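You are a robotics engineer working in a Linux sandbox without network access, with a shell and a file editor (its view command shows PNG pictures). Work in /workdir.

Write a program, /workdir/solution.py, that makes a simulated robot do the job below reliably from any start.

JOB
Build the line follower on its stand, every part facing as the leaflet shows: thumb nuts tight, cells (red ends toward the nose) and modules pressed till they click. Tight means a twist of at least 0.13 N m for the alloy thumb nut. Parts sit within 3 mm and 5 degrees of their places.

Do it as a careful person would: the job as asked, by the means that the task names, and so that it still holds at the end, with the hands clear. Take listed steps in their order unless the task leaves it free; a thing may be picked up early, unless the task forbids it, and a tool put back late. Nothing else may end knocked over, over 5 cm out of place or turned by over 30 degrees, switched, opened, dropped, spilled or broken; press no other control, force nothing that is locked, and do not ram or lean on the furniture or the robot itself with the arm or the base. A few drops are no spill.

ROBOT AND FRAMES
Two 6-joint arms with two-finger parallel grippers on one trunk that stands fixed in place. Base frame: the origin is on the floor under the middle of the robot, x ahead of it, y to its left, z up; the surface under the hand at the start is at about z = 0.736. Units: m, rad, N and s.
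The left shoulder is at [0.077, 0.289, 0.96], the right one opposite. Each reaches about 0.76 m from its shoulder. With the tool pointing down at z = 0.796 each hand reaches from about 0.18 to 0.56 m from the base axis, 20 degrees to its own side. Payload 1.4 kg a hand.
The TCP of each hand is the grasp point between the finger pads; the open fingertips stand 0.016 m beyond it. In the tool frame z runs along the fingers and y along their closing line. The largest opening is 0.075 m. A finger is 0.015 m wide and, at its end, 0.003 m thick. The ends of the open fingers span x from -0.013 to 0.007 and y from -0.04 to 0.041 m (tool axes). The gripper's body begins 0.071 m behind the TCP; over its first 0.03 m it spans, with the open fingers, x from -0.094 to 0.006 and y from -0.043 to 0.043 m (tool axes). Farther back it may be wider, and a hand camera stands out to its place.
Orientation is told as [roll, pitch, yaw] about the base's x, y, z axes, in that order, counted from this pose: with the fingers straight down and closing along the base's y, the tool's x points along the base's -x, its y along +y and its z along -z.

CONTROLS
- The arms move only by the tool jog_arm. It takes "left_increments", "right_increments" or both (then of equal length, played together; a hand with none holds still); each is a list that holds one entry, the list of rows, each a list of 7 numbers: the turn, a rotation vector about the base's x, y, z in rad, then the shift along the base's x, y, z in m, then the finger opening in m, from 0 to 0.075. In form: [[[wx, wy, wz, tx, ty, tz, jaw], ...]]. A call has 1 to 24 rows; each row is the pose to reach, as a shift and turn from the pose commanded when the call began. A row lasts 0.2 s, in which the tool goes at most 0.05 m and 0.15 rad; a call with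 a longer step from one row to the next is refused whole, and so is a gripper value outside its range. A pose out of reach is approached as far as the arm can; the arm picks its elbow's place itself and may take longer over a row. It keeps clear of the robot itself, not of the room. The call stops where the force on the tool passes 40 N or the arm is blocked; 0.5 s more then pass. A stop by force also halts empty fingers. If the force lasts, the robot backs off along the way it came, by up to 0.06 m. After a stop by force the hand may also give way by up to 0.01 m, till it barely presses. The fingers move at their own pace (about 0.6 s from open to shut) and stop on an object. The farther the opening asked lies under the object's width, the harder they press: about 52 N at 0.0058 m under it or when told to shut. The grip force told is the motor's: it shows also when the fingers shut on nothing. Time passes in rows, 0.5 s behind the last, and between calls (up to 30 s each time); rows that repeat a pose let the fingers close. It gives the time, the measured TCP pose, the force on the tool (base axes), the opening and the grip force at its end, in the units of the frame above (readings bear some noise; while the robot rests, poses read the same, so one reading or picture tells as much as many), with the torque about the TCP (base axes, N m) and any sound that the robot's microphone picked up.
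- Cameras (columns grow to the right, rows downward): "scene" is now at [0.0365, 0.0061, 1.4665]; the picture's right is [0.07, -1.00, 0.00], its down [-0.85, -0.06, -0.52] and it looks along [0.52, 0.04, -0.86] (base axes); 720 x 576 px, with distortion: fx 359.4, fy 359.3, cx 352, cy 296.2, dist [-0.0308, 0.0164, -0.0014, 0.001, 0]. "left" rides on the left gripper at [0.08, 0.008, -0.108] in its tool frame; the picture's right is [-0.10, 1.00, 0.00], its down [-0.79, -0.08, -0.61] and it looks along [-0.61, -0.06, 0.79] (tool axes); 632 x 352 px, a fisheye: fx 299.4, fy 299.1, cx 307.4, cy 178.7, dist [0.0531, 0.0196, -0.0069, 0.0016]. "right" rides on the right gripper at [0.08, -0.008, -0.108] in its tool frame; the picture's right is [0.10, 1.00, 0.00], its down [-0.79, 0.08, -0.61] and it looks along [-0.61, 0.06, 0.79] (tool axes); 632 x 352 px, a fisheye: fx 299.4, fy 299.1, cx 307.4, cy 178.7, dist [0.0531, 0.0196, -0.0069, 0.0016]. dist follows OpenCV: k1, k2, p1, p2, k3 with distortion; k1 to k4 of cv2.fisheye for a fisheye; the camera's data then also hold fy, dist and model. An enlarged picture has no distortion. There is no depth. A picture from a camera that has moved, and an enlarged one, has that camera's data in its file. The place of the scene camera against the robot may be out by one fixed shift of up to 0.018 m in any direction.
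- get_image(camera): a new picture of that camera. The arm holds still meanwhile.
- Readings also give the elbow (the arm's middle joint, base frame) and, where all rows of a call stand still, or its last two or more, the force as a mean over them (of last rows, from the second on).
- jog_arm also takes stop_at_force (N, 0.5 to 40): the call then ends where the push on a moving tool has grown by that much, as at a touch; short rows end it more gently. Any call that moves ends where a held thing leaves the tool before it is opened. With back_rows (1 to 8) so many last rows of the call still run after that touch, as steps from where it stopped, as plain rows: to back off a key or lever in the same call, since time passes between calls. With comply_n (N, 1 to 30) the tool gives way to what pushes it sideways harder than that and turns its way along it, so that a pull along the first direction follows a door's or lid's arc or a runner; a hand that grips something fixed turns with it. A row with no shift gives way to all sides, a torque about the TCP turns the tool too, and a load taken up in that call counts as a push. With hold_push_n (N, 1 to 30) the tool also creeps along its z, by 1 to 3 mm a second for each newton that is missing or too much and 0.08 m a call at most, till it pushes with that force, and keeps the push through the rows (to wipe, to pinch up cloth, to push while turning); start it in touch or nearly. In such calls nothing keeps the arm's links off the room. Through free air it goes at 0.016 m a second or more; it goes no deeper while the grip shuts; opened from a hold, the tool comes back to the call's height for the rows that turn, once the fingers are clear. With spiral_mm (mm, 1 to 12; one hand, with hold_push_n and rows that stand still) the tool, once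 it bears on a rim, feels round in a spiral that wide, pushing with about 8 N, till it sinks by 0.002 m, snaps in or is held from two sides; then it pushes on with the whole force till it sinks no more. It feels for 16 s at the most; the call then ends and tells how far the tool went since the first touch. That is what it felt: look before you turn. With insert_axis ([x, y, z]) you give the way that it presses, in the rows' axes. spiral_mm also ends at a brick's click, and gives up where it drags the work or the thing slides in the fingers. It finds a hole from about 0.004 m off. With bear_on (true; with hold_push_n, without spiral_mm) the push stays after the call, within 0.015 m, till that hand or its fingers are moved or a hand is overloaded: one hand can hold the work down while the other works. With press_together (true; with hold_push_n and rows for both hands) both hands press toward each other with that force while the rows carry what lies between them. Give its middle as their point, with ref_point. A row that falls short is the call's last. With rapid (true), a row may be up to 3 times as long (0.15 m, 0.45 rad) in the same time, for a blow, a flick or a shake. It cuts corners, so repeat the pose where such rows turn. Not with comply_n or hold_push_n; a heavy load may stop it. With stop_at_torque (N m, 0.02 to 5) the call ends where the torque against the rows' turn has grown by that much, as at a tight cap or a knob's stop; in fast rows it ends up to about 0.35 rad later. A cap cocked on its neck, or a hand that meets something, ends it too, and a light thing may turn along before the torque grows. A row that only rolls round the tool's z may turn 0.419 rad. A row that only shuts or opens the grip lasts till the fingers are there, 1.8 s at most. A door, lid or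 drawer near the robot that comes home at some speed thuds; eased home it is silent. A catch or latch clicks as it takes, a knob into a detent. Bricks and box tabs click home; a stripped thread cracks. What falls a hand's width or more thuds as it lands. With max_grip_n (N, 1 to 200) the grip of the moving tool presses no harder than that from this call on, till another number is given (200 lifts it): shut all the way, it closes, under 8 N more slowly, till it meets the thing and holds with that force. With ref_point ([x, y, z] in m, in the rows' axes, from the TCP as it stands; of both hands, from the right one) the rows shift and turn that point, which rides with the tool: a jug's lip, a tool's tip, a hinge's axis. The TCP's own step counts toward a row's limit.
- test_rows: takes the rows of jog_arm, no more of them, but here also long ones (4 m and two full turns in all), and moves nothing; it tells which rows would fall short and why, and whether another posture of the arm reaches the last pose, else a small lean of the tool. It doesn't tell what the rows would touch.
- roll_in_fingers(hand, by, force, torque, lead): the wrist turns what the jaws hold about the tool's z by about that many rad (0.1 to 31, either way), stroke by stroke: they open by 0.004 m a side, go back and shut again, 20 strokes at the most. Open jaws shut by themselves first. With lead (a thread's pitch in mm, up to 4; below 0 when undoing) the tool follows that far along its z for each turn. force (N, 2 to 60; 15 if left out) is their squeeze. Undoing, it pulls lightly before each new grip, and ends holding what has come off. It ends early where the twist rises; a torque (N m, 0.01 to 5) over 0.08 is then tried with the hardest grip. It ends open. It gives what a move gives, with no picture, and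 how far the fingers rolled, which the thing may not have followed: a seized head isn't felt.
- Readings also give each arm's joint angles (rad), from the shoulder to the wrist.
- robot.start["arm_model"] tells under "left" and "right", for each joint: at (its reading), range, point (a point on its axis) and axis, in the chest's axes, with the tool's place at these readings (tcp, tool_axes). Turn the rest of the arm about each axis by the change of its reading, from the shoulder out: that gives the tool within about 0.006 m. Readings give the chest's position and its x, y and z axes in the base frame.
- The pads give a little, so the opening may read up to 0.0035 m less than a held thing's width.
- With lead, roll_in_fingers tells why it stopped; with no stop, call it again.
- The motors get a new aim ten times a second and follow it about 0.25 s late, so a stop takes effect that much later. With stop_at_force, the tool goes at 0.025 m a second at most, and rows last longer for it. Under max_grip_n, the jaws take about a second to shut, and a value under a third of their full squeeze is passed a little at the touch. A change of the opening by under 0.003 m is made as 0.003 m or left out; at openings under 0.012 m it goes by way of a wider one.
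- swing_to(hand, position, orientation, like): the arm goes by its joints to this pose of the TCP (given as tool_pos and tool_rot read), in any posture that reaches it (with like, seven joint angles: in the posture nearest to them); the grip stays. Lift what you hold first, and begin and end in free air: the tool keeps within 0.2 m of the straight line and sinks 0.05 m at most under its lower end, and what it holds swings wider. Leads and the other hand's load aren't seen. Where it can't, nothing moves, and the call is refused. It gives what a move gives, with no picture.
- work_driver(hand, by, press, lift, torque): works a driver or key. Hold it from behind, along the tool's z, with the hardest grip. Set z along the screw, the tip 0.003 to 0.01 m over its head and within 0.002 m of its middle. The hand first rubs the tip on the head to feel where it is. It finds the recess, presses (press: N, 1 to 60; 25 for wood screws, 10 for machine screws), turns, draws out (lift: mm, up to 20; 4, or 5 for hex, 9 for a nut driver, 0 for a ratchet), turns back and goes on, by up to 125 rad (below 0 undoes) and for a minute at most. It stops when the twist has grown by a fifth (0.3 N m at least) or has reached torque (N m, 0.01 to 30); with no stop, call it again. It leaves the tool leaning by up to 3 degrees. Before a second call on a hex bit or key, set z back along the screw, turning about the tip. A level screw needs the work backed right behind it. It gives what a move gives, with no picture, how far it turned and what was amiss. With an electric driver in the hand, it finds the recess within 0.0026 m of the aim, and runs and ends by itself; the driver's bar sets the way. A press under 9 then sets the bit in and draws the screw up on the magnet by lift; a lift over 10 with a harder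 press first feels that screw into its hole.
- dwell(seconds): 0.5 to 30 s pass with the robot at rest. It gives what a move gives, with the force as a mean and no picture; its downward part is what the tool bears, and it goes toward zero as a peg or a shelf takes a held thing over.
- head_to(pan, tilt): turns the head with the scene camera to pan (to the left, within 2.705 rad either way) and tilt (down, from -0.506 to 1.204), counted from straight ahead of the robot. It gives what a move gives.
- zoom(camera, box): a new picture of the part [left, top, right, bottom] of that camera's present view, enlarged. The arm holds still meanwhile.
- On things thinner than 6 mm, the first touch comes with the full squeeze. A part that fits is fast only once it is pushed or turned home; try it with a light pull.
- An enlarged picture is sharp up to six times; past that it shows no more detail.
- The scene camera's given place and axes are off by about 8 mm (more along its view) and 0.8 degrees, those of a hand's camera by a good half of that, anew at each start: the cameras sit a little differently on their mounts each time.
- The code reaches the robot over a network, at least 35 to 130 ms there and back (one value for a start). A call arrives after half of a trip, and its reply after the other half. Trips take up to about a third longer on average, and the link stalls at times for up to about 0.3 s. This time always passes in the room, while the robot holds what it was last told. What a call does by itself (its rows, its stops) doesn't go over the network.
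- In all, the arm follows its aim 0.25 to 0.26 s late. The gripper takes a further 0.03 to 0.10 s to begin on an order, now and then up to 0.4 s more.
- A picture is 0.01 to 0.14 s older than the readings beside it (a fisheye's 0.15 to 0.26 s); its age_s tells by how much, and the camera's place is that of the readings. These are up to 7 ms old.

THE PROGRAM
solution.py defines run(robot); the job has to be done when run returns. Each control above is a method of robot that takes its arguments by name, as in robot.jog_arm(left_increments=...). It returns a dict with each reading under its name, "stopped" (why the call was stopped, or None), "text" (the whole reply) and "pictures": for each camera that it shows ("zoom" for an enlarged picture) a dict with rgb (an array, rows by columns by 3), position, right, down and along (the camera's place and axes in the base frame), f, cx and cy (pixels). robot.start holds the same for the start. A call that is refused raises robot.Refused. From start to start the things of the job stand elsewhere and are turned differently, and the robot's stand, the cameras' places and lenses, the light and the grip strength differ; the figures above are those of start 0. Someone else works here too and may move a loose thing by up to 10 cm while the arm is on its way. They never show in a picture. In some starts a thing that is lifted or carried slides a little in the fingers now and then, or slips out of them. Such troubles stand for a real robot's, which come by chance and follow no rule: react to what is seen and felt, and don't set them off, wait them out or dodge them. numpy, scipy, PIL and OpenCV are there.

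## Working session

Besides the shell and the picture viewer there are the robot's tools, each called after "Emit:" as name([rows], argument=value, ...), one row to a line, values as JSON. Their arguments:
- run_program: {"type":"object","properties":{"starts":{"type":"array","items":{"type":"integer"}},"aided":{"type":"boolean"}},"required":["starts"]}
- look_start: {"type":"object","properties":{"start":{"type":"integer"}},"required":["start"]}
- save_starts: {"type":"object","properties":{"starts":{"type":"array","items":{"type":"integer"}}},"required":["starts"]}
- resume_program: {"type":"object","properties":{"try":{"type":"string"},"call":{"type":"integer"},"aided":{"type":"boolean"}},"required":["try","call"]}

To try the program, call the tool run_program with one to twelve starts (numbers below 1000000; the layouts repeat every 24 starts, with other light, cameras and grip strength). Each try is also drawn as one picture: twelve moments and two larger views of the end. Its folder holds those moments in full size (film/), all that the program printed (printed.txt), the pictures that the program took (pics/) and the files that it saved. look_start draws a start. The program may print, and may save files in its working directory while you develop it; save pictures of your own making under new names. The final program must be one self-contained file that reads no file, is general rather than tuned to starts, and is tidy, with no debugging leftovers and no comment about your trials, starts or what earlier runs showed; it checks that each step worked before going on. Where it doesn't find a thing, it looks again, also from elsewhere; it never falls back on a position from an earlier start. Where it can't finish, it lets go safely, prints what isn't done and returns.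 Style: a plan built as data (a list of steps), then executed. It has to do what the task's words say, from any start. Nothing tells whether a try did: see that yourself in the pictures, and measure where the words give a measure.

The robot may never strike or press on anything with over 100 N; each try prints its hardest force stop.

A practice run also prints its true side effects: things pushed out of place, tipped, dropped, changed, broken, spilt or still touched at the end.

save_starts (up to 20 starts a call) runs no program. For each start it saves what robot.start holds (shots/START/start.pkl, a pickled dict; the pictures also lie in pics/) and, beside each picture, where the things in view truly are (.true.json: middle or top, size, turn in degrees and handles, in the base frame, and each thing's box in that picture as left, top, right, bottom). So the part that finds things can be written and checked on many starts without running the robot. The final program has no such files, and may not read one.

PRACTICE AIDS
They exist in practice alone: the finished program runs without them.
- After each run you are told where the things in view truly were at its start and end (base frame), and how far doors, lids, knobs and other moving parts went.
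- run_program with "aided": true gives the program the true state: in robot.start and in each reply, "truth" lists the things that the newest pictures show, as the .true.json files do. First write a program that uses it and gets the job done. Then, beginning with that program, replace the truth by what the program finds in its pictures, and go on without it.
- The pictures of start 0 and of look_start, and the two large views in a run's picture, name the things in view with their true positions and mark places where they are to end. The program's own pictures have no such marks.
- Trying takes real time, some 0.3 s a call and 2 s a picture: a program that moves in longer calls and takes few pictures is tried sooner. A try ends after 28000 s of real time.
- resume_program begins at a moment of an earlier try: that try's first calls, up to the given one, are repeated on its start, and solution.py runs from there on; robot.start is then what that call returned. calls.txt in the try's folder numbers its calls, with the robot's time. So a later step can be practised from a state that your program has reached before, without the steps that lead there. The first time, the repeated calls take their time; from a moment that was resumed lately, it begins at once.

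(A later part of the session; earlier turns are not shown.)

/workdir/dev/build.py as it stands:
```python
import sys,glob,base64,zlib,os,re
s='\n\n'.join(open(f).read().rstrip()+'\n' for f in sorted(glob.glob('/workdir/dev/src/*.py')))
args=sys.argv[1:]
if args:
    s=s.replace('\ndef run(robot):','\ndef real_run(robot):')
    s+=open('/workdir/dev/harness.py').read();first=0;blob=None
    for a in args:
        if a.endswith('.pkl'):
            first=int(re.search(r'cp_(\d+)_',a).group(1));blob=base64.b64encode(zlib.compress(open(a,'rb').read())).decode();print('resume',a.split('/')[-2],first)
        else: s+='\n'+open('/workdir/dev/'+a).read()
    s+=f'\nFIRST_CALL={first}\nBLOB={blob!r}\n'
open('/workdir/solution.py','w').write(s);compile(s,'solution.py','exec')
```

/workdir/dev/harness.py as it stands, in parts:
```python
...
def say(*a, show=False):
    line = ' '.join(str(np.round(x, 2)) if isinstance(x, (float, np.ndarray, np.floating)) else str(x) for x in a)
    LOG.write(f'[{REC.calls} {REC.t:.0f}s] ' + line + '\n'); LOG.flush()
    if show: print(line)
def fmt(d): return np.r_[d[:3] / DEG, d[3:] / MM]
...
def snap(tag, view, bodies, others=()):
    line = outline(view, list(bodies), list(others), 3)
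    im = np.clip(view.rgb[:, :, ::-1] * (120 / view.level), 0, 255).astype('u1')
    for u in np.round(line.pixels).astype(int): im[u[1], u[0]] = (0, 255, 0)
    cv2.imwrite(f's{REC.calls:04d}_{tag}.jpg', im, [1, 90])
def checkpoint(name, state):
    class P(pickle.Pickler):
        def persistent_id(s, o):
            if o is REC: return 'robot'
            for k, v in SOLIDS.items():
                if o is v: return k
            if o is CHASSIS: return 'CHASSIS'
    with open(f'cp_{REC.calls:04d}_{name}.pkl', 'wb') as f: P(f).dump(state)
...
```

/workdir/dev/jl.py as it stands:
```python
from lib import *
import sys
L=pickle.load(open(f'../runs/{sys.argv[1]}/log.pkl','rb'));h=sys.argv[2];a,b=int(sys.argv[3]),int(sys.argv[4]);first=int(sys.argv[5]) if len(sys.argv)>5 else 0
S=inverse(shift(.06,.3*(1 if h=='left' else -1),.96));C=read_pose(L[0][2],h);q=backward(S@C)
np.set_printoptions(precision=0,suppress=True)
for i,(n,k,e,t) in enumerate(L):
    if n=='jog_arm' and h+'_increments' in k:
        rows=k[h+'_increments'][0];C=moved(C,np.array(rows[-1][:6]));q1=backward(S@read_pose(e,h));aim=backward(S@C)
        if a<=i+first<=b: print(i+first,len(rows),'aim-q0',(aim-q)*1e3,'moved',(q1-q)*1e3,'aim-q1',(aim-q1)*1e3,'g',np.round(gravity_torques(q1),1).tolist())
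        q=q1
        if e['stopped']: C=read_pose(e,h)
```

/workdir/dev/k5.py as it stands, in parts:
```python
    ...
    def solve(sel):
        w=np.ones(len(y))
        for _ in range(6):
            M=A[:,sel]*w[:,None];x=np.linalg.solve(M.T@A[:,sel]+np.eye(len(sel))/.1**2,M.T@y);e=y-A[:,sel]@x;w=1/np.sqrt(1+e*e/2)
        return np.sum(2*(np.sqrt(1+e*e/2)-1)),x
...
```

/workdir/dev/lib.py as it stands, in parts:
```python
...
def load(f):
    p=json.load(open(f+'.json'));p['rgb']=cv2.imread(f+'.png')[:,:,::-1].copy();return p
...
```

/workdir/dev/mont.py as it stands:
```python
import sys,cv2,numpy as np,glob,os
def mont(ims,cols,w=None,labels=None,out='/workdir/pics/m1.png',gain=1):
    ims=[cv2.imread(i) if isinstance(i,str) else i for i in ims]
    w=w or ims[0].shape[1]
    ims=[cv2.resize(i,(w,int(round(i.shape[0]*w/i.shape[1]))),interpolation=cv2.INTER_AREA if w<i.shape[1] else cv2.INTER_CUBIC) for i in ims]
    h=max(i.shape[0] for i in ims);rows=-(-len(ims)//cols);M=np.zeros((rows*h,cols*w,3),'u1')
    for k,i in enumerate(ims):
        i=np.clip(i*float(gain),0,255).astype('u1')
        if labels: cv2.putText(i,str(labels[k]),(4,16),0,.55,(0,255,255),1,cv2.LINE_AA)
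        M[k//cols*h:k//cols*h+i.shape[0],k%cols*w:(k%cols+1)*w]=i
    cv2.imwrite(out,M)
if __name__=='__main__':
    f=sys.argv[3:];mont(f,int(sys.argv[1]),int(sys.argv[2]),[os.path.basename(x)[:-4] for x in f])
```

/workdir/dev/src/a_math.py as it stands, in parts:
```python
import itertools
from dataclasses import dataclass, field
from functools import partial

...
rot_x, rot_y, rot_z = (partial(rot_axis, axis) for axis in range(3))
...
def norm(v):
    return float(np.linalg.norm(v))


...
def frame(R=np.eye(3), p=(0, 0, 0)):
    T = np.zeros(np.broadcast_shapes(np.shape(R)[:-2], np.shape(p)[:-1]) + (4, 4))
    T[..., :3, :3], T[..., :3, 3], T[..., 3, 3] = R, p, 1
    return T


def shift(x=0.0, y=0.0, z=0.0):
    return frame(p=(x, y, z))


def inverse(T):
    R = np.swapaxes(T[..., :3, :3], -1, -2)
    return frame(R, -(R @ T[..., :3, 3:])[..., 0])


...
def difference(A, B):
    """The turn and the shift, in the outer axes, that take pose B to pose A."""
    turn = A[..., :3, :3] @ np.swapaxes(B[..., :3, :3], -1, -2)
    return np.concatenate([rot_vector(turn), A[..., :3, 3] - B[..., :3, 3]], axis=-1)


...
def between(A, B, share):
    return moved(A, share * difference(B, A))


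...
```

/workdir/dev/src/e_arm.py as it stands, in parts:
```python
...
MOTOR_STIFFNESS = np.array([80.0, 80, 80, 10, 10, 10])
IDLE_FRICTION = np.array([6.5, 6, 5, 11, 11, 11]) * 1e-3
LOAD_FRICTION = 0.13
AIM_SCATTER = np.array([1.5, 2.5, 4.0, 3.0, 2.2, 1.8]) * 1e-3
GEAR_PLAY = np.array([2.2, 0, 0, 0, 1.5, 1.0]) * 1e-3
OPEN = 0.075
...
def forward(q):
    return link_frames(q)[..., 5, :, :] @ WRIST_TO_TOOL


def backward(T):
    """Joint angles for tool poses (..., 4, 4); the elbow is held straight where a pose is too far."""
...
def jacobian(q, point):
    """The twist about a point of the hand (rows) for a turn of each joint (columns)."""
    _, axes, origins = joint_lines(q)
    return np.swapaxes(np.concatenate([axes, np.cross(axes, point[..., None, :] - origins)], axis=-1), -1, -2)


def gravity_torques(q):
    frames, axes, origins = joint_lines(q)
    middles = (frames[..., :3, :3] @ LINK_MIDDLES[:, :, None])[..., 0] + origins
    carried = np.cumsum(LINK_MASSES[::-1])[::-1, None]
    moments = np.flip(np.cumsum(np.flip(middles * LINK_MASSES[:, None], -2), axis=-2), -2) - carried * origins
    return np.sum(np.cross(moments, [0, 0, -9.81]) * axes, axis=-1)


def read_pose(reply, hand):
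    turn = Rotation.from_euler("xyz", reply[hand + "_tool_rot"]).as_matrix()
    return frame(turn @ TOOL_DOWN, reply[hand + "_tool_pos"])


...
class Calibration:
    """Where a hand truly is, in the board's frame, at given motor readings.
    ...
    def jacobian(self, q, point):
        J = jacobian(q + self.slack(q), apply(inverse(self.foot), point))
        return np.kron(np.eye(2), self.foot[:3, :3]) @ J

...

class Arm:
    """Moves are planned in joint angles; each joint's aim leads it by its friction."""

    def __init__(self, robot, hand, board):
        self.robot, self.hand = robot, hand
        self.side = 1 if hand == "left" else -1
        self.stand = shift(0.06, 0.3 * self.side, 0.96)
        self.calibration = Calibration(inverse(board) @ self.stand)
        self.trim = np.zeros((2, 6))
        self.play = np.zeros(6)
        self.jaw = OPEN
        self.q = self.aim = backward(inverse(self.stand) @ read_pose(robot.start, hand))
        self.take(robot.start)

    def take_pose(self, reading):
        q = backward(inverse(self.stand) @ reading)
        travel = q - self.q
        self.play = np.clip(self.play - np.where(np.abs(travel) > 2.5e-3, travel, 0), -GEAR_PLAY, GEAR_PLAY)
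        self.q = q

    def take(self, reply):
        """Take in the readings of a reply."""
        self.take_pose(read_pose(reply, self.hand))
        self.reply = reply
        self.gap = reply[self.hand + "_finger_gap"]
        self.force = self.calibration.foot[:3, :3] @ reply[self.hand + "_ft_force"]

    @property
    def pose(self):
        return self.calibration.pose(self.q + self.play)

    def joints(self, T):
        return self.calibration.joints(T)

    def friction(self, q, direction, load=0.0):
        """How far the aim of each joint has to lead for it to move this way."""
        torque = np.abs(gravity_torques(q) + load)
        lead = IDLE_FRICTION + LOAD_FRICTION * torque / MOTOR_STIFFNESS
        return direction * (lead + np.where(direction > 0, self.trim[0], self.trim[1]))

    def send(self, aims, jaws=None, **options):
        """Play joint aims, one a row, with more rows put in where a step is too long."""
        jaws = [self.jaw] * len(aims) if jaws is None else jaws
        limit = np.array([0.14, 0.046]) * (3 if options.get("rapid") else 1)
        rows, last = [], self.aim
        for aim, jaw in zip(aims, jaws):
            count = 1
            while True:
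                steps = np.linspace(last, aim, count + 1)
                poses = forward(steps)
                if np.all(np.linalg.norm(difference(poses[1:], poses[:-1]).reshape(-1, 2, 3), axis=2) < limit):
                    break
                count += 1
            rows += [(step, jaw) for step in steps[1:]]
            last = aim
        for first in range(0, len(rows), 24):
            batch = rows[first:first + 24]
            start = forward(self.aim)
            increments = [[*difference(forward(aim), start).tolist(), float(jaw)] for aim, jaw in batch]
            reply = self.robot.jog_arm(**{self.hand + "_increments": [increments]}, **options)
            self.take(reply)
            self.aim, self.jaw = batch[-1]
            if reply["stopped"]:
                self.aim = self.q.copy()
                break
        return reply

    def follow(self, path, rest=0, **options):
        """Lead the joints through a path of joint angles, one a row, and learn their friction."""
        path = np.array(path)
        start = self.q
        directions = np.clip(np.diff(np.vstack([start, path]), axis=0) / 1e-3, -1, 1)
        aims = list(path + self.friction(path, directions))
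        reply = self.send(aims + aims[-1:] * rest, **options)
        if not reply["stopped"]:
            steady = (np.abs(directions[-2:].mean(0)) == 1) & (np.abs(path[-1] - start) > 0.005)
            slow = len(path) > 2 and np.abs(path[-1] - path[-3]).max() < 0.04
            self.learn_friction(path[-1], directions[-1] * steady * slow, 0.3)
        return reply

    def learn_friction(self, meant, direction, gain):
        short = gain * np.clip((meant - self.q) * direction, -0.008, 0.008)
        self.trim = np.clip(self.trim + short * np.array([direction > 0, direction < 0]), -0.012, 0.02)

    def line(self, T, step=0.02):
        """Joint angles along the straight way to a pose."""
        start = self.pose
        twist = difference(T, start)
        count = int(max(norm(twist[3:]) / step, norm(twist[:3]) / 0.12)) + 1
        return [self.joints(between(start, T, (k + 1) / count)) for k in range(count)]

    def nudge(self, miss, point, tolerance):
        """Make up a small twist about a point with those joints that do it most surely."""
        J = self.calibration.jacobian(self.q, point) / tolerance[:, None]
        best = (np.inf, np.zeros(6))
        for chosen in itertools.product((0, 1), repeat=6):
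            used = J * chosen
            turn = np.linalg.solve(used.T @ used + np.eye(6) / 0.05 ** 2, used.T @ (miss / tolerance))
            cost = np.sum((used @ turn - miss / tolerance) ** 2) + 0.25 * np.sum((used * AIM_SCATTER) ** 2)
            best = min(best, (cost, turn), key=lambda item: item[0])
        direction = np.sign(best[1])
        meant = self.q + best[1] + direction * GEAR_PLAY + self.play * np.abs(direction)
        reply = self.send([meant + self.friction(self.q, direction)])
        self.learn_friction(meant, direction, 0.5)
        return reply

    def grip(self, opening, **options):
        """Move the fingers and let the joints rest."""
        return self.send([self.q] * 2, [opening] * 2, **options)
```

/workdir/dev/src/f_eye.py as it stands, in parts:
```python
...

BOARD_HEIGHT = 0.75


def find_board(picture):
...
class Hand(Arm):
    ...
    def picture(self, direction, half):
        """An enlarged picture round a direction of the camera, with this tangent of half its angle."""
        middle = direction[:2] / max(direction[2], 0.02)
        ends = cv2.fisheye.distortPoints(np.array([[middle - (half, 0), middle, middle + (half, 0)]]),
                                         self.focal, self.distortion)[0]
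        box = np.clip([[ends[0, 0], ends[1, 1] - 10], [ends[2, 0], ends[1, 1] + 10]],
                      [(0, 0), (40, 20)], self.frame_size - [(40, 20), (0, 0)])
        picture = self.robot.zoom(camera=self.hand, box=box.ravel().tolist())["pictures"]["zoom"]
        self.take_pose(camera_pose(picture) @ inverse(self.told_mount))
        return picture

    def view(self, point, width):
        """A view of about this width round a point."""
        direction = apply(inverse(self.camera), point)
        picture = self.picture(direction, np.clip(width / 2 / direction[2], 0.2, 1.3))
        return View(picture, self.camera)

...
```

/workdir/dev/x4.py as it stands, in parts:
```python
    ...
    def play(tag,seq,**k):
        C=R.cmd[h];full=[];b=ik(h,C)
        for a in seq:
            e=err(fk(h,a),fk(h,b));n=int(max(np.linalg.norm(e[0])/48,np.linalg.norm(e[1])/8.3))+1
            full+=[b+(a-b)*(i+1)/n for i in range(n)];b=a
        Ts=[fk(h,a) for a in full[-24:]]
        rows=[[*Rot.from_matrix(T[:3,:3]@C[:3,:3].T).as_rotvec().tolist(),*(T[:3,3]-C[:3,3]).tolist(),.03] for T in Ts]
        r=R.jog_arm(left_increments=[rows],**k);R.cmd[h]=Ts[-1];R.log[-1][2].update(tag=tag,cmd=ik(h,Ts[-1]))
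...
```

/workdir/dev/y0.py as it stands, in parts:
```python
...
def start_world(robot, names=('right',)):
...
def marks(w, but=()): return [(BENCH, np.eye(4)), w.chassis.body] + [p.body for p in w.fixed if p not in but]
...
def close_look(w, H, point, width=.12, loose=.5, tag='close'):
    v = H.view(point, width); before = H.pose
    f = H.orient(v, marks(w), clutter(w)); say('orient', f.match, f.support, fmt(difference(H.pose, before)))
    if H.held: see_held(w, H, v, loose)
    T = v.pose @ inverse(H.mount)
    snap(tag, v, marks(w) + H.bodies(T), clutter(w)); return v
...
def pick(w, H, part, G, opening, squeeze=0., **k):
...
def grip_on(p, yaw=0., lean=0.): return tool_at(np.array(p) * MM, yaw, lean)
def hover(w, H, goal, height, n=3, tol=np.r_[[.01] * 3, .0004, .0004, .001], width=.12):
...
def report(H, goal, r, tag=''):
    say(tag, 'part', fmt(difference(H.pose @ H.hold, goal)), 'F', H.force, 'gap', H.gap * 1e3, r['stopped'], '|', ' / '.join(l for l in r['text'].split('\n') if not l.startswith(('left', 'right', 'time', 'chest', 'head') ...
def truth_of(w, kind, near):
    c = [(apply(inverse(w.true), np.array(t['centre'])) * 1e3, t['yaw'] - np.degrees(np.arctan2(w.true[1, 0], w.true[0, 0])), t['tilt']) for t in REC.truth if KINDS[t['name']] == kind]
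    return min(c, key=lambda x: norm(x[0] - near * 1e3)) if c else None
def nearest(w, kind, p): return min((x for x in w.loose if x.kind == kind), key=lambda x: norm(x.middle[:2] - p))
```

```bash
cd /workdir/dev; cat > k6.py <<'E'
from lib import *
D=pickle.load(open('../runs/013_start1/D.pkl','rb'))
np.set_printoptions(precision=1,suppress=True,formatter={'float':lambda x:'%5.1f'%x})
E=np.array([np.linalg.solve(d['J'],difference(d['T'],d['T0'])) for d in D]);E-=E.mean(0)
X=np.array([difference(d['T'],d['T0']) for d in D]);X-=X.mean(0)
for d,e,x in list(zip(D,E,X))[:44]: print('want',d['d']*1e3,'got',(d['q']-d['qa'])*1e3,'true-read',e*1e3,x[3:]*1e3)
print(np.sqrt(np.diag(D[0]['C']))*1e3, D[0]['match'])
print('creep',np.std([d['q']-d['qb'] for d in D],0)*1e3)
E
python3 k6.py
```

```text
want [  3.6   0.0   0.0   0.0   0.0   0.0] got [  4.5   1.5   0.5  -0.1  -1.2   1.5] true-read [ -4.3  -0.8   0.7  -0.8  -0.0  -0.3] [  1.6   1.4   0.2]
want [ -0.9   0.0   0.0   0.0   0.0   0.0] got [ -5.2  -0.7   1.3  -0.1   0.0   0.4] true-read [  2.4  -0.1  -0.6  -0.8  -0.1  -0.7] [ -1.1  -0.5   0.2]
want [ -6.3   0.0   0.0   0.0   0.0   0.0] got [ -8.1   0.2   0.0  -0.6   0.1  -1.1] true-read [  5.6  -0.5  -0.2  -0.5  -0.1   0.4] [ -2.3  -1.5   0.3]
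want [ -1.2   0.0   0.0   0.0   0.0   0.0] got [ -1.5  -0.8   1.5  -0.3  -0.1   0.8] true-read [  3.1   0.3  -1.6  -0.3   0.1  -0.7] [ -1.5  -0.5   0.3]
want [ 13.6   0.0   0.0   0.0   0.0   0.0] got [ 16.6   1.0  -2.7   1.7   0.2   0.6] true-read [ -9.2  -0.6   0.7  -1.5   0.0  -1.1] [  3.3   3.0   0.2]
want [  0.9   0.0   0.0   0.0   0.0   0.0] got [  1.3   0.3  -0.6   0.1  -0.1  -0.4] true-read [ -3.5  -0.7   0.8  -1.4   0.0  -0.6] [  1.2   1.2   0.2]
want [  0.0   5.8   0.0   0.0   0.0   0.0] got [ -2.5  12.2   1.7  -1.2  -0.8  -0.5] true-read [ -0.8  -8.3  -0.3   0.2   0.8   0.0] [ -0.5   1.3   4.0]
want [  0.0  -7.7   0.0   0.0   0.0   0.0] got [ -0.0  -2.4  -1.5   1.4   1.4   0.2] true-read [ -0.8   1.2   1.0  -1.4  -0.7  -0.1] [  0.4   0.0  -0.8]
want [  0.0 -10.2   0.0   0.0   0.0   0.0] got [ -0.6  -0.1  -0.2   0.2  -0.1  -0.3] true-read [ -0.1   1.5   0.8  -1.1  -0.5   0.3] [  0.1  -0.2  -0.9]
want [  0.0  -1.5   0.0   0.0   0.0   0.0] got [ -1.2   0.7  -0.4  -0.3  -0.2  -0.3] true-read [  1.1   0.6   1.4  -1.0  -0.3   0.5] [ -0.2  -0.6  -0.6]
want [  0.0  -1.2   0.0   0.0   0.0   0.0] got [  0.3   0.2   0.1  -0.2   0.0   0.1] true-read [  0.7   0.3   1.5  -1.1  -0.3   0.2] [ -0.1  -0.5  -0.5]
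want [  0.0 -13.8   0.0   0.0   0.0   0.0] got [ -0.7  -4.3   3.1  -1.1  -0.0   0.5] true-read [  1.4   2.9  -1.7   0.1  -0.3  -0.1] [ -0.6  -0.4  -0.9]
want [  0.0   0.0  -6.5   0.0   0.0   0.0] got [ -0.2   1.3   0.9  -1.7  -0.3  -0.1] true-read [  1.6   1.4  -2.3   1.5  -0.0  -0.1] [ -0.7  -0.3  -0.1]
want [  0.0   0.0  -4.7   0.0   0.0   0.0] got [  1.5   0.7  -0.4   0.2   0.5   0.0] true-read [  0.1   0.7  -1.9   1.2  -0.5  -0.2] [ -0.3   0.1   0.1]
want [  0.0   0.0  -8.3   0.0   0.0   0.0] got [  1.2   0.9 -12.0   2.0  -0.3   0.2] true-read [ -1.1  -0.1   2.0  -1.3  -0.2  -0.5] [  0.7   0.1  -0.5]
want [  0.0   0.0   0.2   0.0   0.0   0.0] got [  0.0  -0.1   0.8  -0.0  -0.4   0.0] true-read [ -1.2  -0.0  -0.4  -1.3   0.3  -0.7] [  0.2   0.7   0.2]
want [  0.0   0.0   1.2   0.0   0.0   0.0] got [ -0.0  -0.3   6.6   0.1   0.3  -0.3] true-read [ -1.1   0.5  -0.6  -0.7   0.0  -0.1] [  0.2   0.6   0.0]
want [  0.0   0.0   8.9   0.0   0.0   0.0] got [ -0.7   0.7  13.3  -0.1  -0.8   0.2] true-read [ -0.2  -0.3  -0.0   0.1   0.6  -0.3] [  0.2   0.1   0.2]
want [  0.0   0.0   0.0   6.0   0.0   0.0] got [ -0.2  -0.8   0.8   5.9  -0.2  -0.0] true-read [ -0.1   0.8  -1.2  -0.4   0.8  -0.1] [ -0.1   0.4   0.0]
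want [  0.0   0.0   0.0   1.6   0.0   0.0] got [ -0.0   1.0  -1.7  12.8  -0.4  -0.1] true-read [  0.0  -0.4   0.9   0.1   1.0  -0.2] [  0.3  -0.1  -0.0]
want [  0.0   0.0   0.0  -8.9   0.0   0.0] got [ -0.5  -0.6   1.6  -9.4   0.9  -0.1] true-read [  0.5   0.3  -0.8   5.4   0.3  -0.1] [  0.6  -0.9  -0.1]
want [  0.0   0.0   0.0  -3.8   0.0   0.0] got [ -0.1   1.2  -2.4  -7.4   0.3  -0.4] true-read [  0.6  -0.7   1.1   0.5   0.2   0.5] [  0.0  -0.5   0.0]
want [  0.0   0.0   0.0   3.7   0.0   0.0] got [ -0.8  -0.9   2.7   6.1  -0.9   0.6] true-read [  1.3   0.1  -1.3  -3.3   0.9  -0.2] [ -1.2   0.6   0.5]
want [  0.0   0.0   0.0  -1.9   0.0   0.0] got [  0.4   0.5  -1.8  -5.1   0.9  -0.1] true-read [  0.9  -0.4   0.4   0.6   0.2  -0.0] [ -0.2  -0.4   0.1]
want [  0.0   0.0   0.0   0.0  -6.4   0.0] got [  0.1  -0.8   1.3  -0.8 -11.8  -0.5] true-read [  0.9   0.8  -1.5   1.7   4.3   0.8] [  0.2   0.1   0.1]
want [  0.0   0.0   0.0   0.0   1.6   0.0] got [  0.2   0.3  -0.6   0.8   0.8  -0.1] true-read [  0.7   0.1  -0.2   0.3  -0.2   0.6] [ -0.3  -0.3  -0.0]
want [  0.0   0.0   0.0   0.0  14.1   0.0] got [  1.2   0.8  -1.0   0.7  15.2   1.0] true-read [ -0.5  -0.5   0.6  -0.1  -5.8  -0.4] [ -0.5  -0.5  -0.1]
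want [  0.0   0.0   0.0   0.0  -5.9   0.0] got [  0.2  -0.2   0.2  -0.4 -10.4  -0.1] true-read [ -0.6  -0.5   0.5   0.2   1.2  -0.4] [  0.5   0.2   0.1]
want [  0.0   0.0   0.0   0.0   9.3   0.0] got [ -0.1   0.2  -0.4   0.8   9.3  -0.3] true-read [ -0.5  -0.7   0.9  -0.6  -3.7  -0.1] [ -0.2  -0.3  -0.0]
want [  0.0   0.0   0.0   0.0   3.2   0.0] got [ -0.5  -0.1   0.0   0.0   0.8  -0.0] true-read [ -0.0  -0.6   1.0  -0.6  -0.6  -0.1] [  0.0  -0.1   0.0]
want [  0.0   0.0   0.0   0.0   0.0  -4.7] got [  0.1   0.1  -0.4   0.0  -0.4  -3.3] true-read [ -0.1  -0.9   1.6  -0.8  -0.1   0.9] [  0.1  -0.2  -0.0]
want [  0.0   0.0   0.0   0.0   0.0   6.8] got [ -0.4  -0.3   1.5  -1.2  -0.6   9.6] true-read [  0.3  -0.3  -0.4   0.7   0.4  -0.8] [ -0.0  -0.1   0.2]
want [  0.0   0.0   0.0   0.0   0.0 -12.7] got [ -0.3  -0.8   0.0   0.5   0.2 -13.6] true-read [  0.6   0.4  -0.3   0.2   0.2   5.6] [ -0.4  -0.2  -0.1]
want [  0.0   0.0   0.0   0.0   0.0  -2.9] got [ -0.3  -0.1   0.8  -1.0  -0.3  -5.0] true-read [  0.9   0.4  -0.9   1.0   0.4   1.1] [ -0.3  -0.2   0.0]
want [  0.0   0.0   0.0   0.0   0.0   0.1] got [ -0.7   0.1  -0.2   0.1  -0.3   2.0] true-read [  1.5   0.2  -0.5   0.6   0.7  -0.7] [ -0.4  -0.4   0.0]
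want [  0.0   0.0   0.0   0.0   0.0   3.5] got [  0.4   1.0  -0.9   0.4   0.1   3.6] true-read [  1.2  -0.7   0.3   0.3   0.7  -0.8] [ -0.3  -0.4   0.3]
want [  0.0  -5.7 -12.6  -8.9   0.0   0.0] got [  0.2  -1.9 -14.2 -16.2   1.9  -0.8] true-read [  0.9   0.9   2.4   8.3  -1.1   0.2] [  1.5  -2.5  -1.6]
want [  0.9   0.0   0.0  16.8   0.0   7.7] got [  3.5   1.5  -0.0  26.8  -1.4   9.5] true-read [ -2.5  -0.3   0.3  -2.5   0.3  -0.9] [  0.6   1.2   0.2]
want [ -9.7 -15.5   0.0  -2.0   0.0   0.0] got [-11.2  -8.7   0.2  -8.5   1.4  -0.0] true-read [  4.8   5.7   0.5   4.9  -1.1  -0.7] [ -0.4  -3.2  -3.0]
want [ -3.4   0.0  -3.3   0.0   0.0   4.9] got [ -4.5  -0.3   1.6  -5.6  -0.4   4.8] true-read [  3.3   0.7  -1.1  -0.1  -0.5  -2.0] [ -1.4  -0.8  -0.0]
want [  0.0   6.1  -5.8   0.0   0.0  -3.5] got [  1.4   6.1  -0.5   0.0  -0.5  -2.2] true-read [  1.7  -4.4  -0.8   0.4  -0.1   1.3] [ -1.2   0.1   2.2]
want [  7.4   0.0   0.0  -7.6   0.0   3.2] got [  8.8  -0.1  -1.9 -17.5   0.3   3.9] true-read [ -3.6  -0.7   1.1  -1.6  -0.3  -1.8] [  1.3   1.2   0.1]
want [  6.1  -9.0   0.0   5.7   0.0   0.0] got [  7.7  -4.8   0.8   5.4  -0.4  -1.1] true-read [ -2.7   3.5  -0.4  -2.2   0.1   0.2] [  0.9   1.0  -1.4]
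want [  0.1   0.0   0.0   0.0   3.2  -8.8] got [  0.4   1.8  -0.2  -0.3   2.1 -11.8] true-read [ -2.9   0.2  -0.1  -1.7  -0.8   0.3] [  0.7   1.1   0.0]
[  0.3   0.5   0.5   0.0   0.1   0.1] 0.7440006320162732
creep [  0.5   0.9   1.8   1.8   0.8   1.0]
```

```bash
cd /workdir/dev; python3 - <<'E'
s=open('src/e_arm.py').read()
s=s.replace("IDLE_FRICTION = np.array([6.5, 6, 5, 11, 11, 11]) * 1e-3","IDLE_FRICTION = np.array([4.5, 6, 5, 8, 10, 10]) * 1e-3")
s=s.replace("LOAD_FRICTION = 0.13\n","LOAD_FRICTION = 0.13\nSAG = np.array([0, 0.04, 0.07, 0.07, 0, 0])\n")
s=s.replace("GEAR_PLAY = np.array([2.2, 0, 0, 0, 1.5, 1.0]) * 1e-3","GEAR_PLAY = np.array([2.7, 0, 0, 0, 0.7, 0.9]) * 1e-3")
s=s.replace('''        travel = q - self.q
        self.play = np.clip(self.play - np.where(np.abs(travel) > 2.5e-3, travel, 0), -GEAR_PLAY, GEAR_PLAY)
        self.q = q
''','''        self.play = np.clip(self.q - q, -GEAR_PLAY, GEAR_PLAY) if False else np.clip(self.q - q, -GEAR_PLAY, GEAR_PLAY)
''')
i=s.index('class Arm:')
s=s[:i]+'''class Arm:
    """Moves are planned in joint angles; each joint's aim leads it by its friction and its play."""

    def __init__(self, robot, hand, board):
        self.robot, self.hand = robot, hand
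        self.side = 1 if hand == "left" else -1
        self.stand = shift(0.06, 0.3 * self.side, 0.96)
        self.calibration = Calibration(inverse(board) @ self.stand)
        self.trim = np.zeros((2, 6))
        self.jaw = OPEN
        self.q = self.aim = self.motors = backward(inverse(self.stand) @ read_pose(robot.start, hand))
        self.take(robot.start)

    def take_pose(self, reading):
        """The links follow the motors once the play of the gears is used up."""
        self.motors = backward(inverse(self.stand) @ reading)
        self.q = np.clip(self.q, self.motors - GEAR_PLAY, self.motors + GEAR_PLAY)

    def take(self, reply):
        """Take in the readings of a reply."""
        self.take_pose(read_pose(reply, self.hand))
        self.reply, self.rested = reply, False
        self.gap = reply[self.hand + "_finger_gap"]
        self.force = self.calibration.foot[:3, :3] @ reply[self.hand + "_ft_force"]

    @property
    def pose(self):
        return self.calibration.pose(self.q)

    def joints(self, T):
        return self.calibration.joints(T)

    def aim_for(self, q, direction):
        """The aims that bring the joints to these angles from a direction, or let them rest there."""
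        torque = gravity_torques(q) / MOTOR_STIFFNESS
        lead = GEAR_PLAY + IDLE_FRICTION + LOAD_FRICTION * np.abs(torque)
        return q + direction * (lead + np.where(direction > 0, self.trim[0], self.trim[1])) - SAG * torque

    def learn_friction(self, meant, direction, gain):
        short = gain * np.clip((meant - self.q) * direction, -0.008, 0.008)
        self.trim = np.clip(self.trim + short * np.array([direction > 0, direction < 0]), -0.012, 0.02)

    def send(self, aims, jaws=None, **options):
        """Play joint aims, one a row, with more rows put in where a step is too long."""
        jaws = [self.jaw] * len(aims) if jaws is None else jaws
        limit = np.array([0.14, 0.046]) * (3 if options.get("rapid") else 1)
        rows, last = [], self.aim
        for aim, jaw in zip(aims, jaws):
            count = 1
            while True:
                steps = np.linspace(last, aim, count + 1)
                poses = forward(steps)
                if np.all(np.linalg.norm(difference(poses[1:], poses[:-1]).reshape(-1, 2, 3), axis=2) < limit):
                    break
                count += 1
            rows += [(step, jaw) for step in steps[1:]]
            last = aim
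        for first in range(0, len(rows), 24):
            batch = rows[first:first + 24]
            start = forward(self.aim)
            increments = [[*difference(forward(aim), start).tolist(), float(jaw)] for aim, jaw in batch]
            reply = self.robot.jog_arm(**{self.hand + "_increments": [increments]}, **options)
            self.take(reply)
            self.aim, self.jaw = batch[-1]
            if reply["stopped"]:
                self.aim = self.motors
                break
        return reply

    def follow(self, path, rest=1, **options):
        """Lead the joints through a path of joint angles, one a row, and learn their friction."""
        path, start = np.array(path), self.q
        directions = np.clip(np.diff(np.vstack([start, path]), axis=0) / 1e-3, -1, 1)
        aims = list(self.aim_for(path, directions))
        reply = self.send(aims + aims[-1:] * rest, **options)
        if not reply["stopped"]:
            steady = (np.abs(directions[-2:].mean(0)) == 1) & (np.abs(path[-1] - start) > 0.005)
            slow = len(path) > 2 and np.abs(path[-1] - path[-3]).max() < 0.04
            self.learn_friction(path[-1], directions[-1] * steady * slow, 0.3)
        return reply

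    def line(self, T, step=0.02):
        """Joint angles along the straight way to a pose."""
        start = self.pose
        twist = difference(T, start)
        count = int(max(norm(twist[3:]) / step, norm(twist[:3]) / 0.12)) + 1
        return [self.joints(between(start, T, (k + 1) / count)) for k in range(count)]

    def nudge(self, miss, point, tolerance):
        """Make up a small twist about a point with those joints that do it most surely."""
        J = self.calibration.jacobian(self.q, point) / tolerance[:, None]
        best = (np.inf, np.zeros(6))
        for chosen in itertools.product((0, 1), repeat=6):
            used = J * chosen
            turn = np.linalg.solve(used.T @ used + np.eye(6) / 0.05 ** 2, used.T @ (miss / tolerance))
            cost = np.sum((used @ turn - miss / tolerance) ** 2) + 0.25 * np.sum((used * AIM_SCATTER) ** 2)
            best = min(best, (cost, turn), key=lambda item: item[0])
        meant, direction = self.q + best[1], np.sign(best[1])
        reply = self.send([self.aim_for(meant - 0.3 * direction * AIM_SCATTER, direction)] * 2)
        self.learn_friction(meant - 0.3 * direction * AIM_SCATTER, direction, 0.4)
        return reply

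    def grip(self, opening, **options):
        """Move the fingers and let the joints rest."""
        return self.send([self.aim_for(self.q, np.zeros(6))] * 2, [opening] * 2, **options)
'''
open('src/e_arm.py','w').write(s)
s=open('src/f_eye.py').read()
s=s.replace("self.q + self.play","self.q")
s=s.replace('''        picture = self.robot.zoom(camera=self.hand''','''        if not self.rested:
            time.sleep(SETTLING)
            self.rested = True
        picture = self.robot.zoom(camera=self.hand''')
s=s.replace("BOARD_HEIGHT = 0.75\n","BOARD_HEIGHT = 0.75\nSETTLING = 0.4\n")
open('src/f_eye.py','w').write(s)
s=open('src/a_math.py').read()
s=s.replace("import itertools\n","import itertools\nimport time\n")
open('src/a_math.py','w').write(s)
E
cat > y3.py <<'E'
def text(r): return ' / '.join(l for l in r['text'].split('\n') if not l.startswith(('left', 'right_', 'time', 'chest', 'head')))
def experiment(robot):
    w = start_world(robot); H = w.hands['right']
    checkpoint('cal', w)
    part = nearest(w, 'thumb nut', (.37, -.02)); part.pose = frame(p=part.pose[:3, 3])
    pick(w, H, part, grip_on((0, 0, 19), 0, 0), .035)
    H.hold = H.hold @ frame(rot_z(0))
    goal = frame(p=(.072, 0, .068))
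    hover(w, H, goal, .004)
    checkpoint('hover', w)
    down = (H.calibration.foot[:3, :3].T @ [0, 0, -1.]).tolist()
    r = H.follow(H.line(shift(z=-.003) @ goal @ inverse(H.hold), .001)); report(H, goal, r, 'down')
    close_look(w, H, goal[:3, 3], .09); report(H, goal, r)
    r = robot.jog_arm(right_increments=[[[0, 0, 0, 0, 0, 0, 0.]] * 8], hold_push_n=4, insert_axis=down); H.take(r); report(H, goal, r, 'push')
    close_look(w, H, goal[:3, 3], .09); report(H, goal, r); say('truth', truth_of(w, 'thumb nut', goal[:3, 3]))
    checkpoint('on', w)
    for k in range(4):
        r = robot.roll_in_fingers(hand='right', by=6.28, force=15, torque=.2, lead=1.0); H.take(r); say(text(r)); say('pose', fmt(difference(H.pose @ H.hold, goal)), H.force, r['right_wrist_torque'])
        v = H.view(goal[:3, 3], .09); snap('roll', v, marks(w)); say('truth', truth_of(w, 'thumb nut', goal[:3, 3]))
E
python3 build.py y0.py y3.py
```

```text
(no output)
```

Emit:
run_program(starts=[1], aided=true)

```text
start 1: the program ran to its end; ended at 133 s after 53 calls; force stops 0; side effects: lf base is still touched; lf nut1 is still touched; picture: runs/014_start1/film.png
truly, at the start (base frame, m): drive unit middle [0.531, 0.173, 0.78], turned -95.0 degrees; drive unit middle [0.523, 0.074, 0.78], turned -95.0 degrees; clamp bar middle [0.5, 0.253, 0.762], turned -95.0 degrees; upper deck middle [0.529, -0.417, 0.764], turned -95.0 degrees; lithium cell middle [0.316, -0.123, 0.745], turned -66.0 degrees; line sensor middle [0.462, -0.322, 0.755], turned 100.0 degrees; lithium cell middle [0.434, 0.073, 0.757], turned -95.0 degrees; line sensor middle [0.31, -0.255, 0.743], turned 23.0 degrees; alloy thumb nut middle [0.401, -0.109, 0.753], turned -14.0 degrees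; alloy thumb nut middle [0.435, -0.511, 0.753], turned 27.0 degrees; alloy thumb nut middle [0.49, -0.533, 0.753], turned -79.0 degrees; controller board middle [0.347, -0.426, 0.755], turned 17.0 degrees; driver module middle [0.381, -0.239, 0.757], turned 103.0 degrees; buzzer module middle [0.587, -0.466, 0.757], turned 25.0 degrees; range sensor middle [0.482, -0.618, 0.743], turned 57.0 degrees
truly, at the end (base frame, m): drive unit middle [0.531, 0.173, 0.78], turned -95.0 degrees; drive unit middle [0.523, 0.074, 0.78], turned -95.0 degrees; clamp bar middle [0.5, 0.253, 0.762], turned -95.0 degrees; upper deck middle [0.529, -0.417, 0.764], turned -95.0 degrees; lithium cell middle [0.316, -0.123, 0.745], turned -66.0 degrees; line sensor middle [0.462, -0.322, 0.755], turned 100.0 degrees; lithium cell middle [0.434, 0.073, 0.757], turned -95.0 degrees; line sensor middle [0.31, -0.255, 0.743], turned 23.0 degrees; alloy thumb nut middle [0.401, -0.109, 0.753], turned -14.0 degrees; alloy thumb nut middle [0.481, -0.213, 0.815], turned -56.0 degrees; alloy thumb nut middle [0.49, -0.533, 0.753], turned -79.0 degrees; controller board middle [0.347, -0.426, 0.755], turned 17.0 degrees; driver module middle [0.381, -0.239, 0.757], turned 103.0 degrees; buzzer module middle [0.587, -0.466, 0.757], turned 25.0 degrees; range sensor middle [0.482, -0.618, 0.743], turned 57.0 degrees; robot chassis middle [0.487, -0.141, 0.785], turned -95.0 degrees
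calls 53 sim 133 real 154
```

```bash
cd /workdir; cat runs/014*/log.txt | cut -c1-420
```

```text
[1 0s] board 0.83 [  0.     0.    -0.85 -23.89   4.21   2.5 ]
[4 5s] mount [-0.31 -0.14  0.19  1.5   1.12 -1.62]
[6 7s] look 0.83 773.54 [ -1.66   2.57  -0.16  -6.01 -27.4    0.27]
[8 10s] look 0.81 1036.81 [-0.16 -0.57 -0.17  1.45  2.99 -2.45]
[10 13s] look 0.81 467.28 [ 0.19  0.28 -0.38  3.29 -1.78  0.44]
[12 16s] look 0.82 1019.28 [ 0.25 -0.13  0.14 -3.55 -0.28 -0.16]
[16 21s] look 0.84 214.98 [ 0.27  0.29 -0.21 -1.17  1.27 -0.63]
[17 21s] refit thumb nut 0.6 [ 0.12  0.04  0.37  0.46 -0.19  0.45]
[19 25s] at grip [ 0.46  0.07  0.2  -0.4   2.82  2.61]
[20 26s]  nudged [ 0.31 -0.26  0.1   0.38  2.12  2.73] [ 0.    3.75  2.36  1.63  0.78 -0.07  0.    0.    0.    1.    0.    0.  ]
[21 27s]  nudged [-0.08 -0.15  0.1  -0.03  0.82  1.27] [ 0.    4.49  2.36  0.98  1.25 -0.07  0.    0.    0.    1.    0.    0.  ]
[22 28s]  nudged [-0.37 -0.26  0.06  0.21 -0.17 -0.43] [0.   3.91 2.36 0.98 0.35 0.01 0.   0.   0.   1.   0.   0.  ]
[22 28s] settled [-0.37 -0.26  0.06  0.21 -0.17 -0.43]
[23 29s] grip 16.2 55.2 [-0.33 -0.28 -0.02  0.31  0.23  0.48]
[25 30s] held 0.15 [-0.02 -1.11  0.03  0.6  -0.09 -0.22] sd [0.63 1.27 0.7  0.53 0.1  0.71]
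[29 36s] orient 0.85 977.38 [-0.09 -0.08 -0.02  0.24  0.28  0.57]
[29 36s] held 0.38 [-0.03  0.72  0.01 -0.1   0.01 -0.01] sd [0.67 1.59 0.7  0.64 0.11 0.81]
[30 38s] hover [-0.03  0.02 -0.03  0.29  0.98 -1.3 ]
[31 38s] orient 0.85 925.43 [-0.1  -0.08 -0.03  0.26 -0.52 -1.58]
[31 38s] held 0.48 [-0.01 -0.54  0.01 -0.02  0.01 -0.04] sd [0.64 0.83 0.69 0.31 0.08 0.41]
[31 38s] miss [-0.45  0.04  0.07 -0.56 -0.28  2.47]
[32 40s]  nudged [-0.25  0.05 -0.08  0.55 -2.67 -1.83] [ 0.    3.91  3.92 -2.22  0.35  0.01  0.    1.63  0.    0.94 -0.77  0.  ]
[33 41s]  nudged [ 0.48  0.26  0.47  0.21  0.07 -0.34] [ 0.    3.91  3.92 -2.22  0.35  0.01  0.    1.93  0.    0.77 -0.77 -2.88]
[33 41s] settled [ 0.48  0.26  0.47  0.21  0.07 -0.34]
[34 41s] orient 0.85 923.97 [-0.02 -0.08 -0.06  0.18 -0.07 -0.05]
[34 41s] held 0.47 [ 0.01 -0.12 -0.   -0.01  0.01 -0.01] sd [0.64 0.85 0.69 0.32 0.09 0.41]
[34 41s] miss [-0.61 -0.18 -0.4  -0.41  0.16  0.43]
[35 43s]  nudged [ 0.5   0.14 -0.17  0.07 -0.48 -0.95] [ 0.    3.91  3.92 -2.22  0.35 -0.98  0.    1.93  0.    0.77 -0.77 -2.88]
[36 44s]  nudged [ 0.62  0.14 -0.17  0.03 -0.06 -0.27] [ 0.    3.91  3.92 -2.22  0.35 -0.98  0.    2.23  0.    0.77 -0.77 -2.43]
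[37 45s]  nudged [ 0.51  0.11 -0.17  0.11 -0.33 -1.06] [ 0.    3.91  3.92 -2.22  0.35 -0.98  0.    2.23  0.    0.77 -0.77 -2.26]
[38 46s]  nudged [ 0.57  0.13 -0.1   0.06  0.04 -0.07] [ 0.    3.91  3.92 -2.22  0.35 -0.98  0.    2.73  0.    0.77 -0.77 -2.58]
[38 46s] settled [ 0.57  0.13 -0.1   0.06  0.04 -0.07]
[39 46s] orient 0.85 928.09 [ 0.05  0.03 -0.02 -0.07  0.01  0.02]
[39 46s] held 0.48 [-0.03  0.05  0.01  0.01  0.    0.  ] sd [0.64 0.85 0.69 0.32 0.09 0.41]
[39 46s] miss [-0.58 -0.2   0.14  0.01  0.12  0.33]
[40 48s]  nudged [ 0.51  0.18 -0.14  0.04 -0.29 -1.04] [ 0.    3.91  3.92 -2.22  0.35 -0.98  0.    2.73  0.    0.77 -0.77 -2.31]
[41 48s]  nudged [ 0.56  0.2  -0.14 -0.06  0.08 -0.24] [ 0.    3.91  3.92 -2.22  0.35 -0.98  0.    3.25  0.    0.77 -0.77 -1.94]
[41 48s] settled [ 0.56  0.2  -0.14 -0.06  0.08 -0.24]
[42 51s] down part [-0.1   0.02 -0.14 -0.16  0.41 -3.87] F [ 2.65 -8.8  -0.44] gap 16.2 None | 
[43 51s] orient 0.82 685.44 [ 0.34  0.07 -0.1  -0.17  0.36  1.46]
[43 51s] held 0.47 [ 0.01 -0.46 -0.01 -0.02 -0.02 -0.05] sd [0.56 0.54 0.69 0.27 0.07 0.36]
[43 51s]  part [ 0.72  0.09 -0.23 -0.23  0.62 -2.52] F [ 2.65 -8.8  -0.44] gap 16.2 None | 
[44 54s] push part [ 0.71  0.15 -0.06 -0.62  1.84 -6.56] F [ 0.86 -0.63  5.69] gap 15.6 None | 
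[45 54s] orient 0.81 675.65 [-0.11  0.03  0.11  0.41 -0.78  0.79]
[45 54s] held 0.42 [-0.02 -0.38  0.02  0.67  0.02  0.13] sd [0.62 0.72 0.69 0.3  0.08 0.4 ]
[45 54s]  part [ 1.02  0.21  0.04 -0.11 -0.04 -6.11] F [ 0.86 -0.63  5.69] gap 15.6 None | 
[45 54s] truth (array([71.93,  0.09, 67.5 ]), np.float64(115.80158039857704), 0)
[46 83s] fingers rolled: 1.798 / strokes: 4 / stopped: the arm has no room for the strokes
[46 83s] pose [  1.    -3.42 -83.44  -5.36  -1.29 -20.41] [-0.97  3.13 -0.15] [0.01, -0.09, 0.05]
[47 83s] truth (array([70.85,  1.01, 67.5 ]), np.float64(26.801580398577045), 0)
[48 109s] fingers rolled: 0.052 / strokes: 3 / stopped: the arm has no room for the strokes
[48 109s] pose [   1.39   -3.59 -104.56   -1.29   -0.51  -35.54] [-1.29  4.6   0.28] [-0.03, 0.02, 0.0]
[49 109s] truth (array([71.93,  0.09, 67.5 ]), np.float64(26.801580398577045), 0)
[50 130s] fingers rolled: 0.0 / strokes: 0 / stopped: the grip shut on nothing
[50 130s] pose [  2.11  -2.19 -99.6   -1.04   0.69 -43.81] [-0.97  1.96 -1.97] [-0.08, -0.08, 0.27]
[51 130s] truth (array([71.93,  0.09, 67.5 ]), np.float64(36.801580398577045), 0)
[52 133s] fingers rolled: 0.0 / strokes: 0 / stopped: the jaws are shut, and hold nothing
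[52 133s] pose [  2.87  -1.44 -94.6   -0.95   0.58 -43.32] [-0.54  5.19 -1.21] [0.02, -0.14, 0.34]
[53 133s] truth (array([71.93,  0.09, 67.5 ]), np.float64(38.801580398577045), 0)
```

```bash
cd /workdir; python3 dev/mont.py 3 520 runs/014_start1/s00{17,25,39,45,47,49}*.jpg; cd dev; python3 jl.py 014_start1 right 42 46
```

```text
42 8 aim-q0 [  1.  41. -19.  -7.   1.  -4.] moved [ -0.  24. -10.  -2.  -1.  -0.] aim-q1 [ 1. 17. -9. -6.  3. -4.] g [0.0, 11.0, 5.0, -0.2, 0.0, 0.0]
44 8 aim-q0 [ 1. 17. -9. -6.  3. -4.] moved [ -0.   9.   1. -10.  -1.  -3.] aim-q1 [  1.   9. -10.   5.   4.  -1.] g [0.0, 11.0, 4.9, -0.2, 0.0, 0.0]
```

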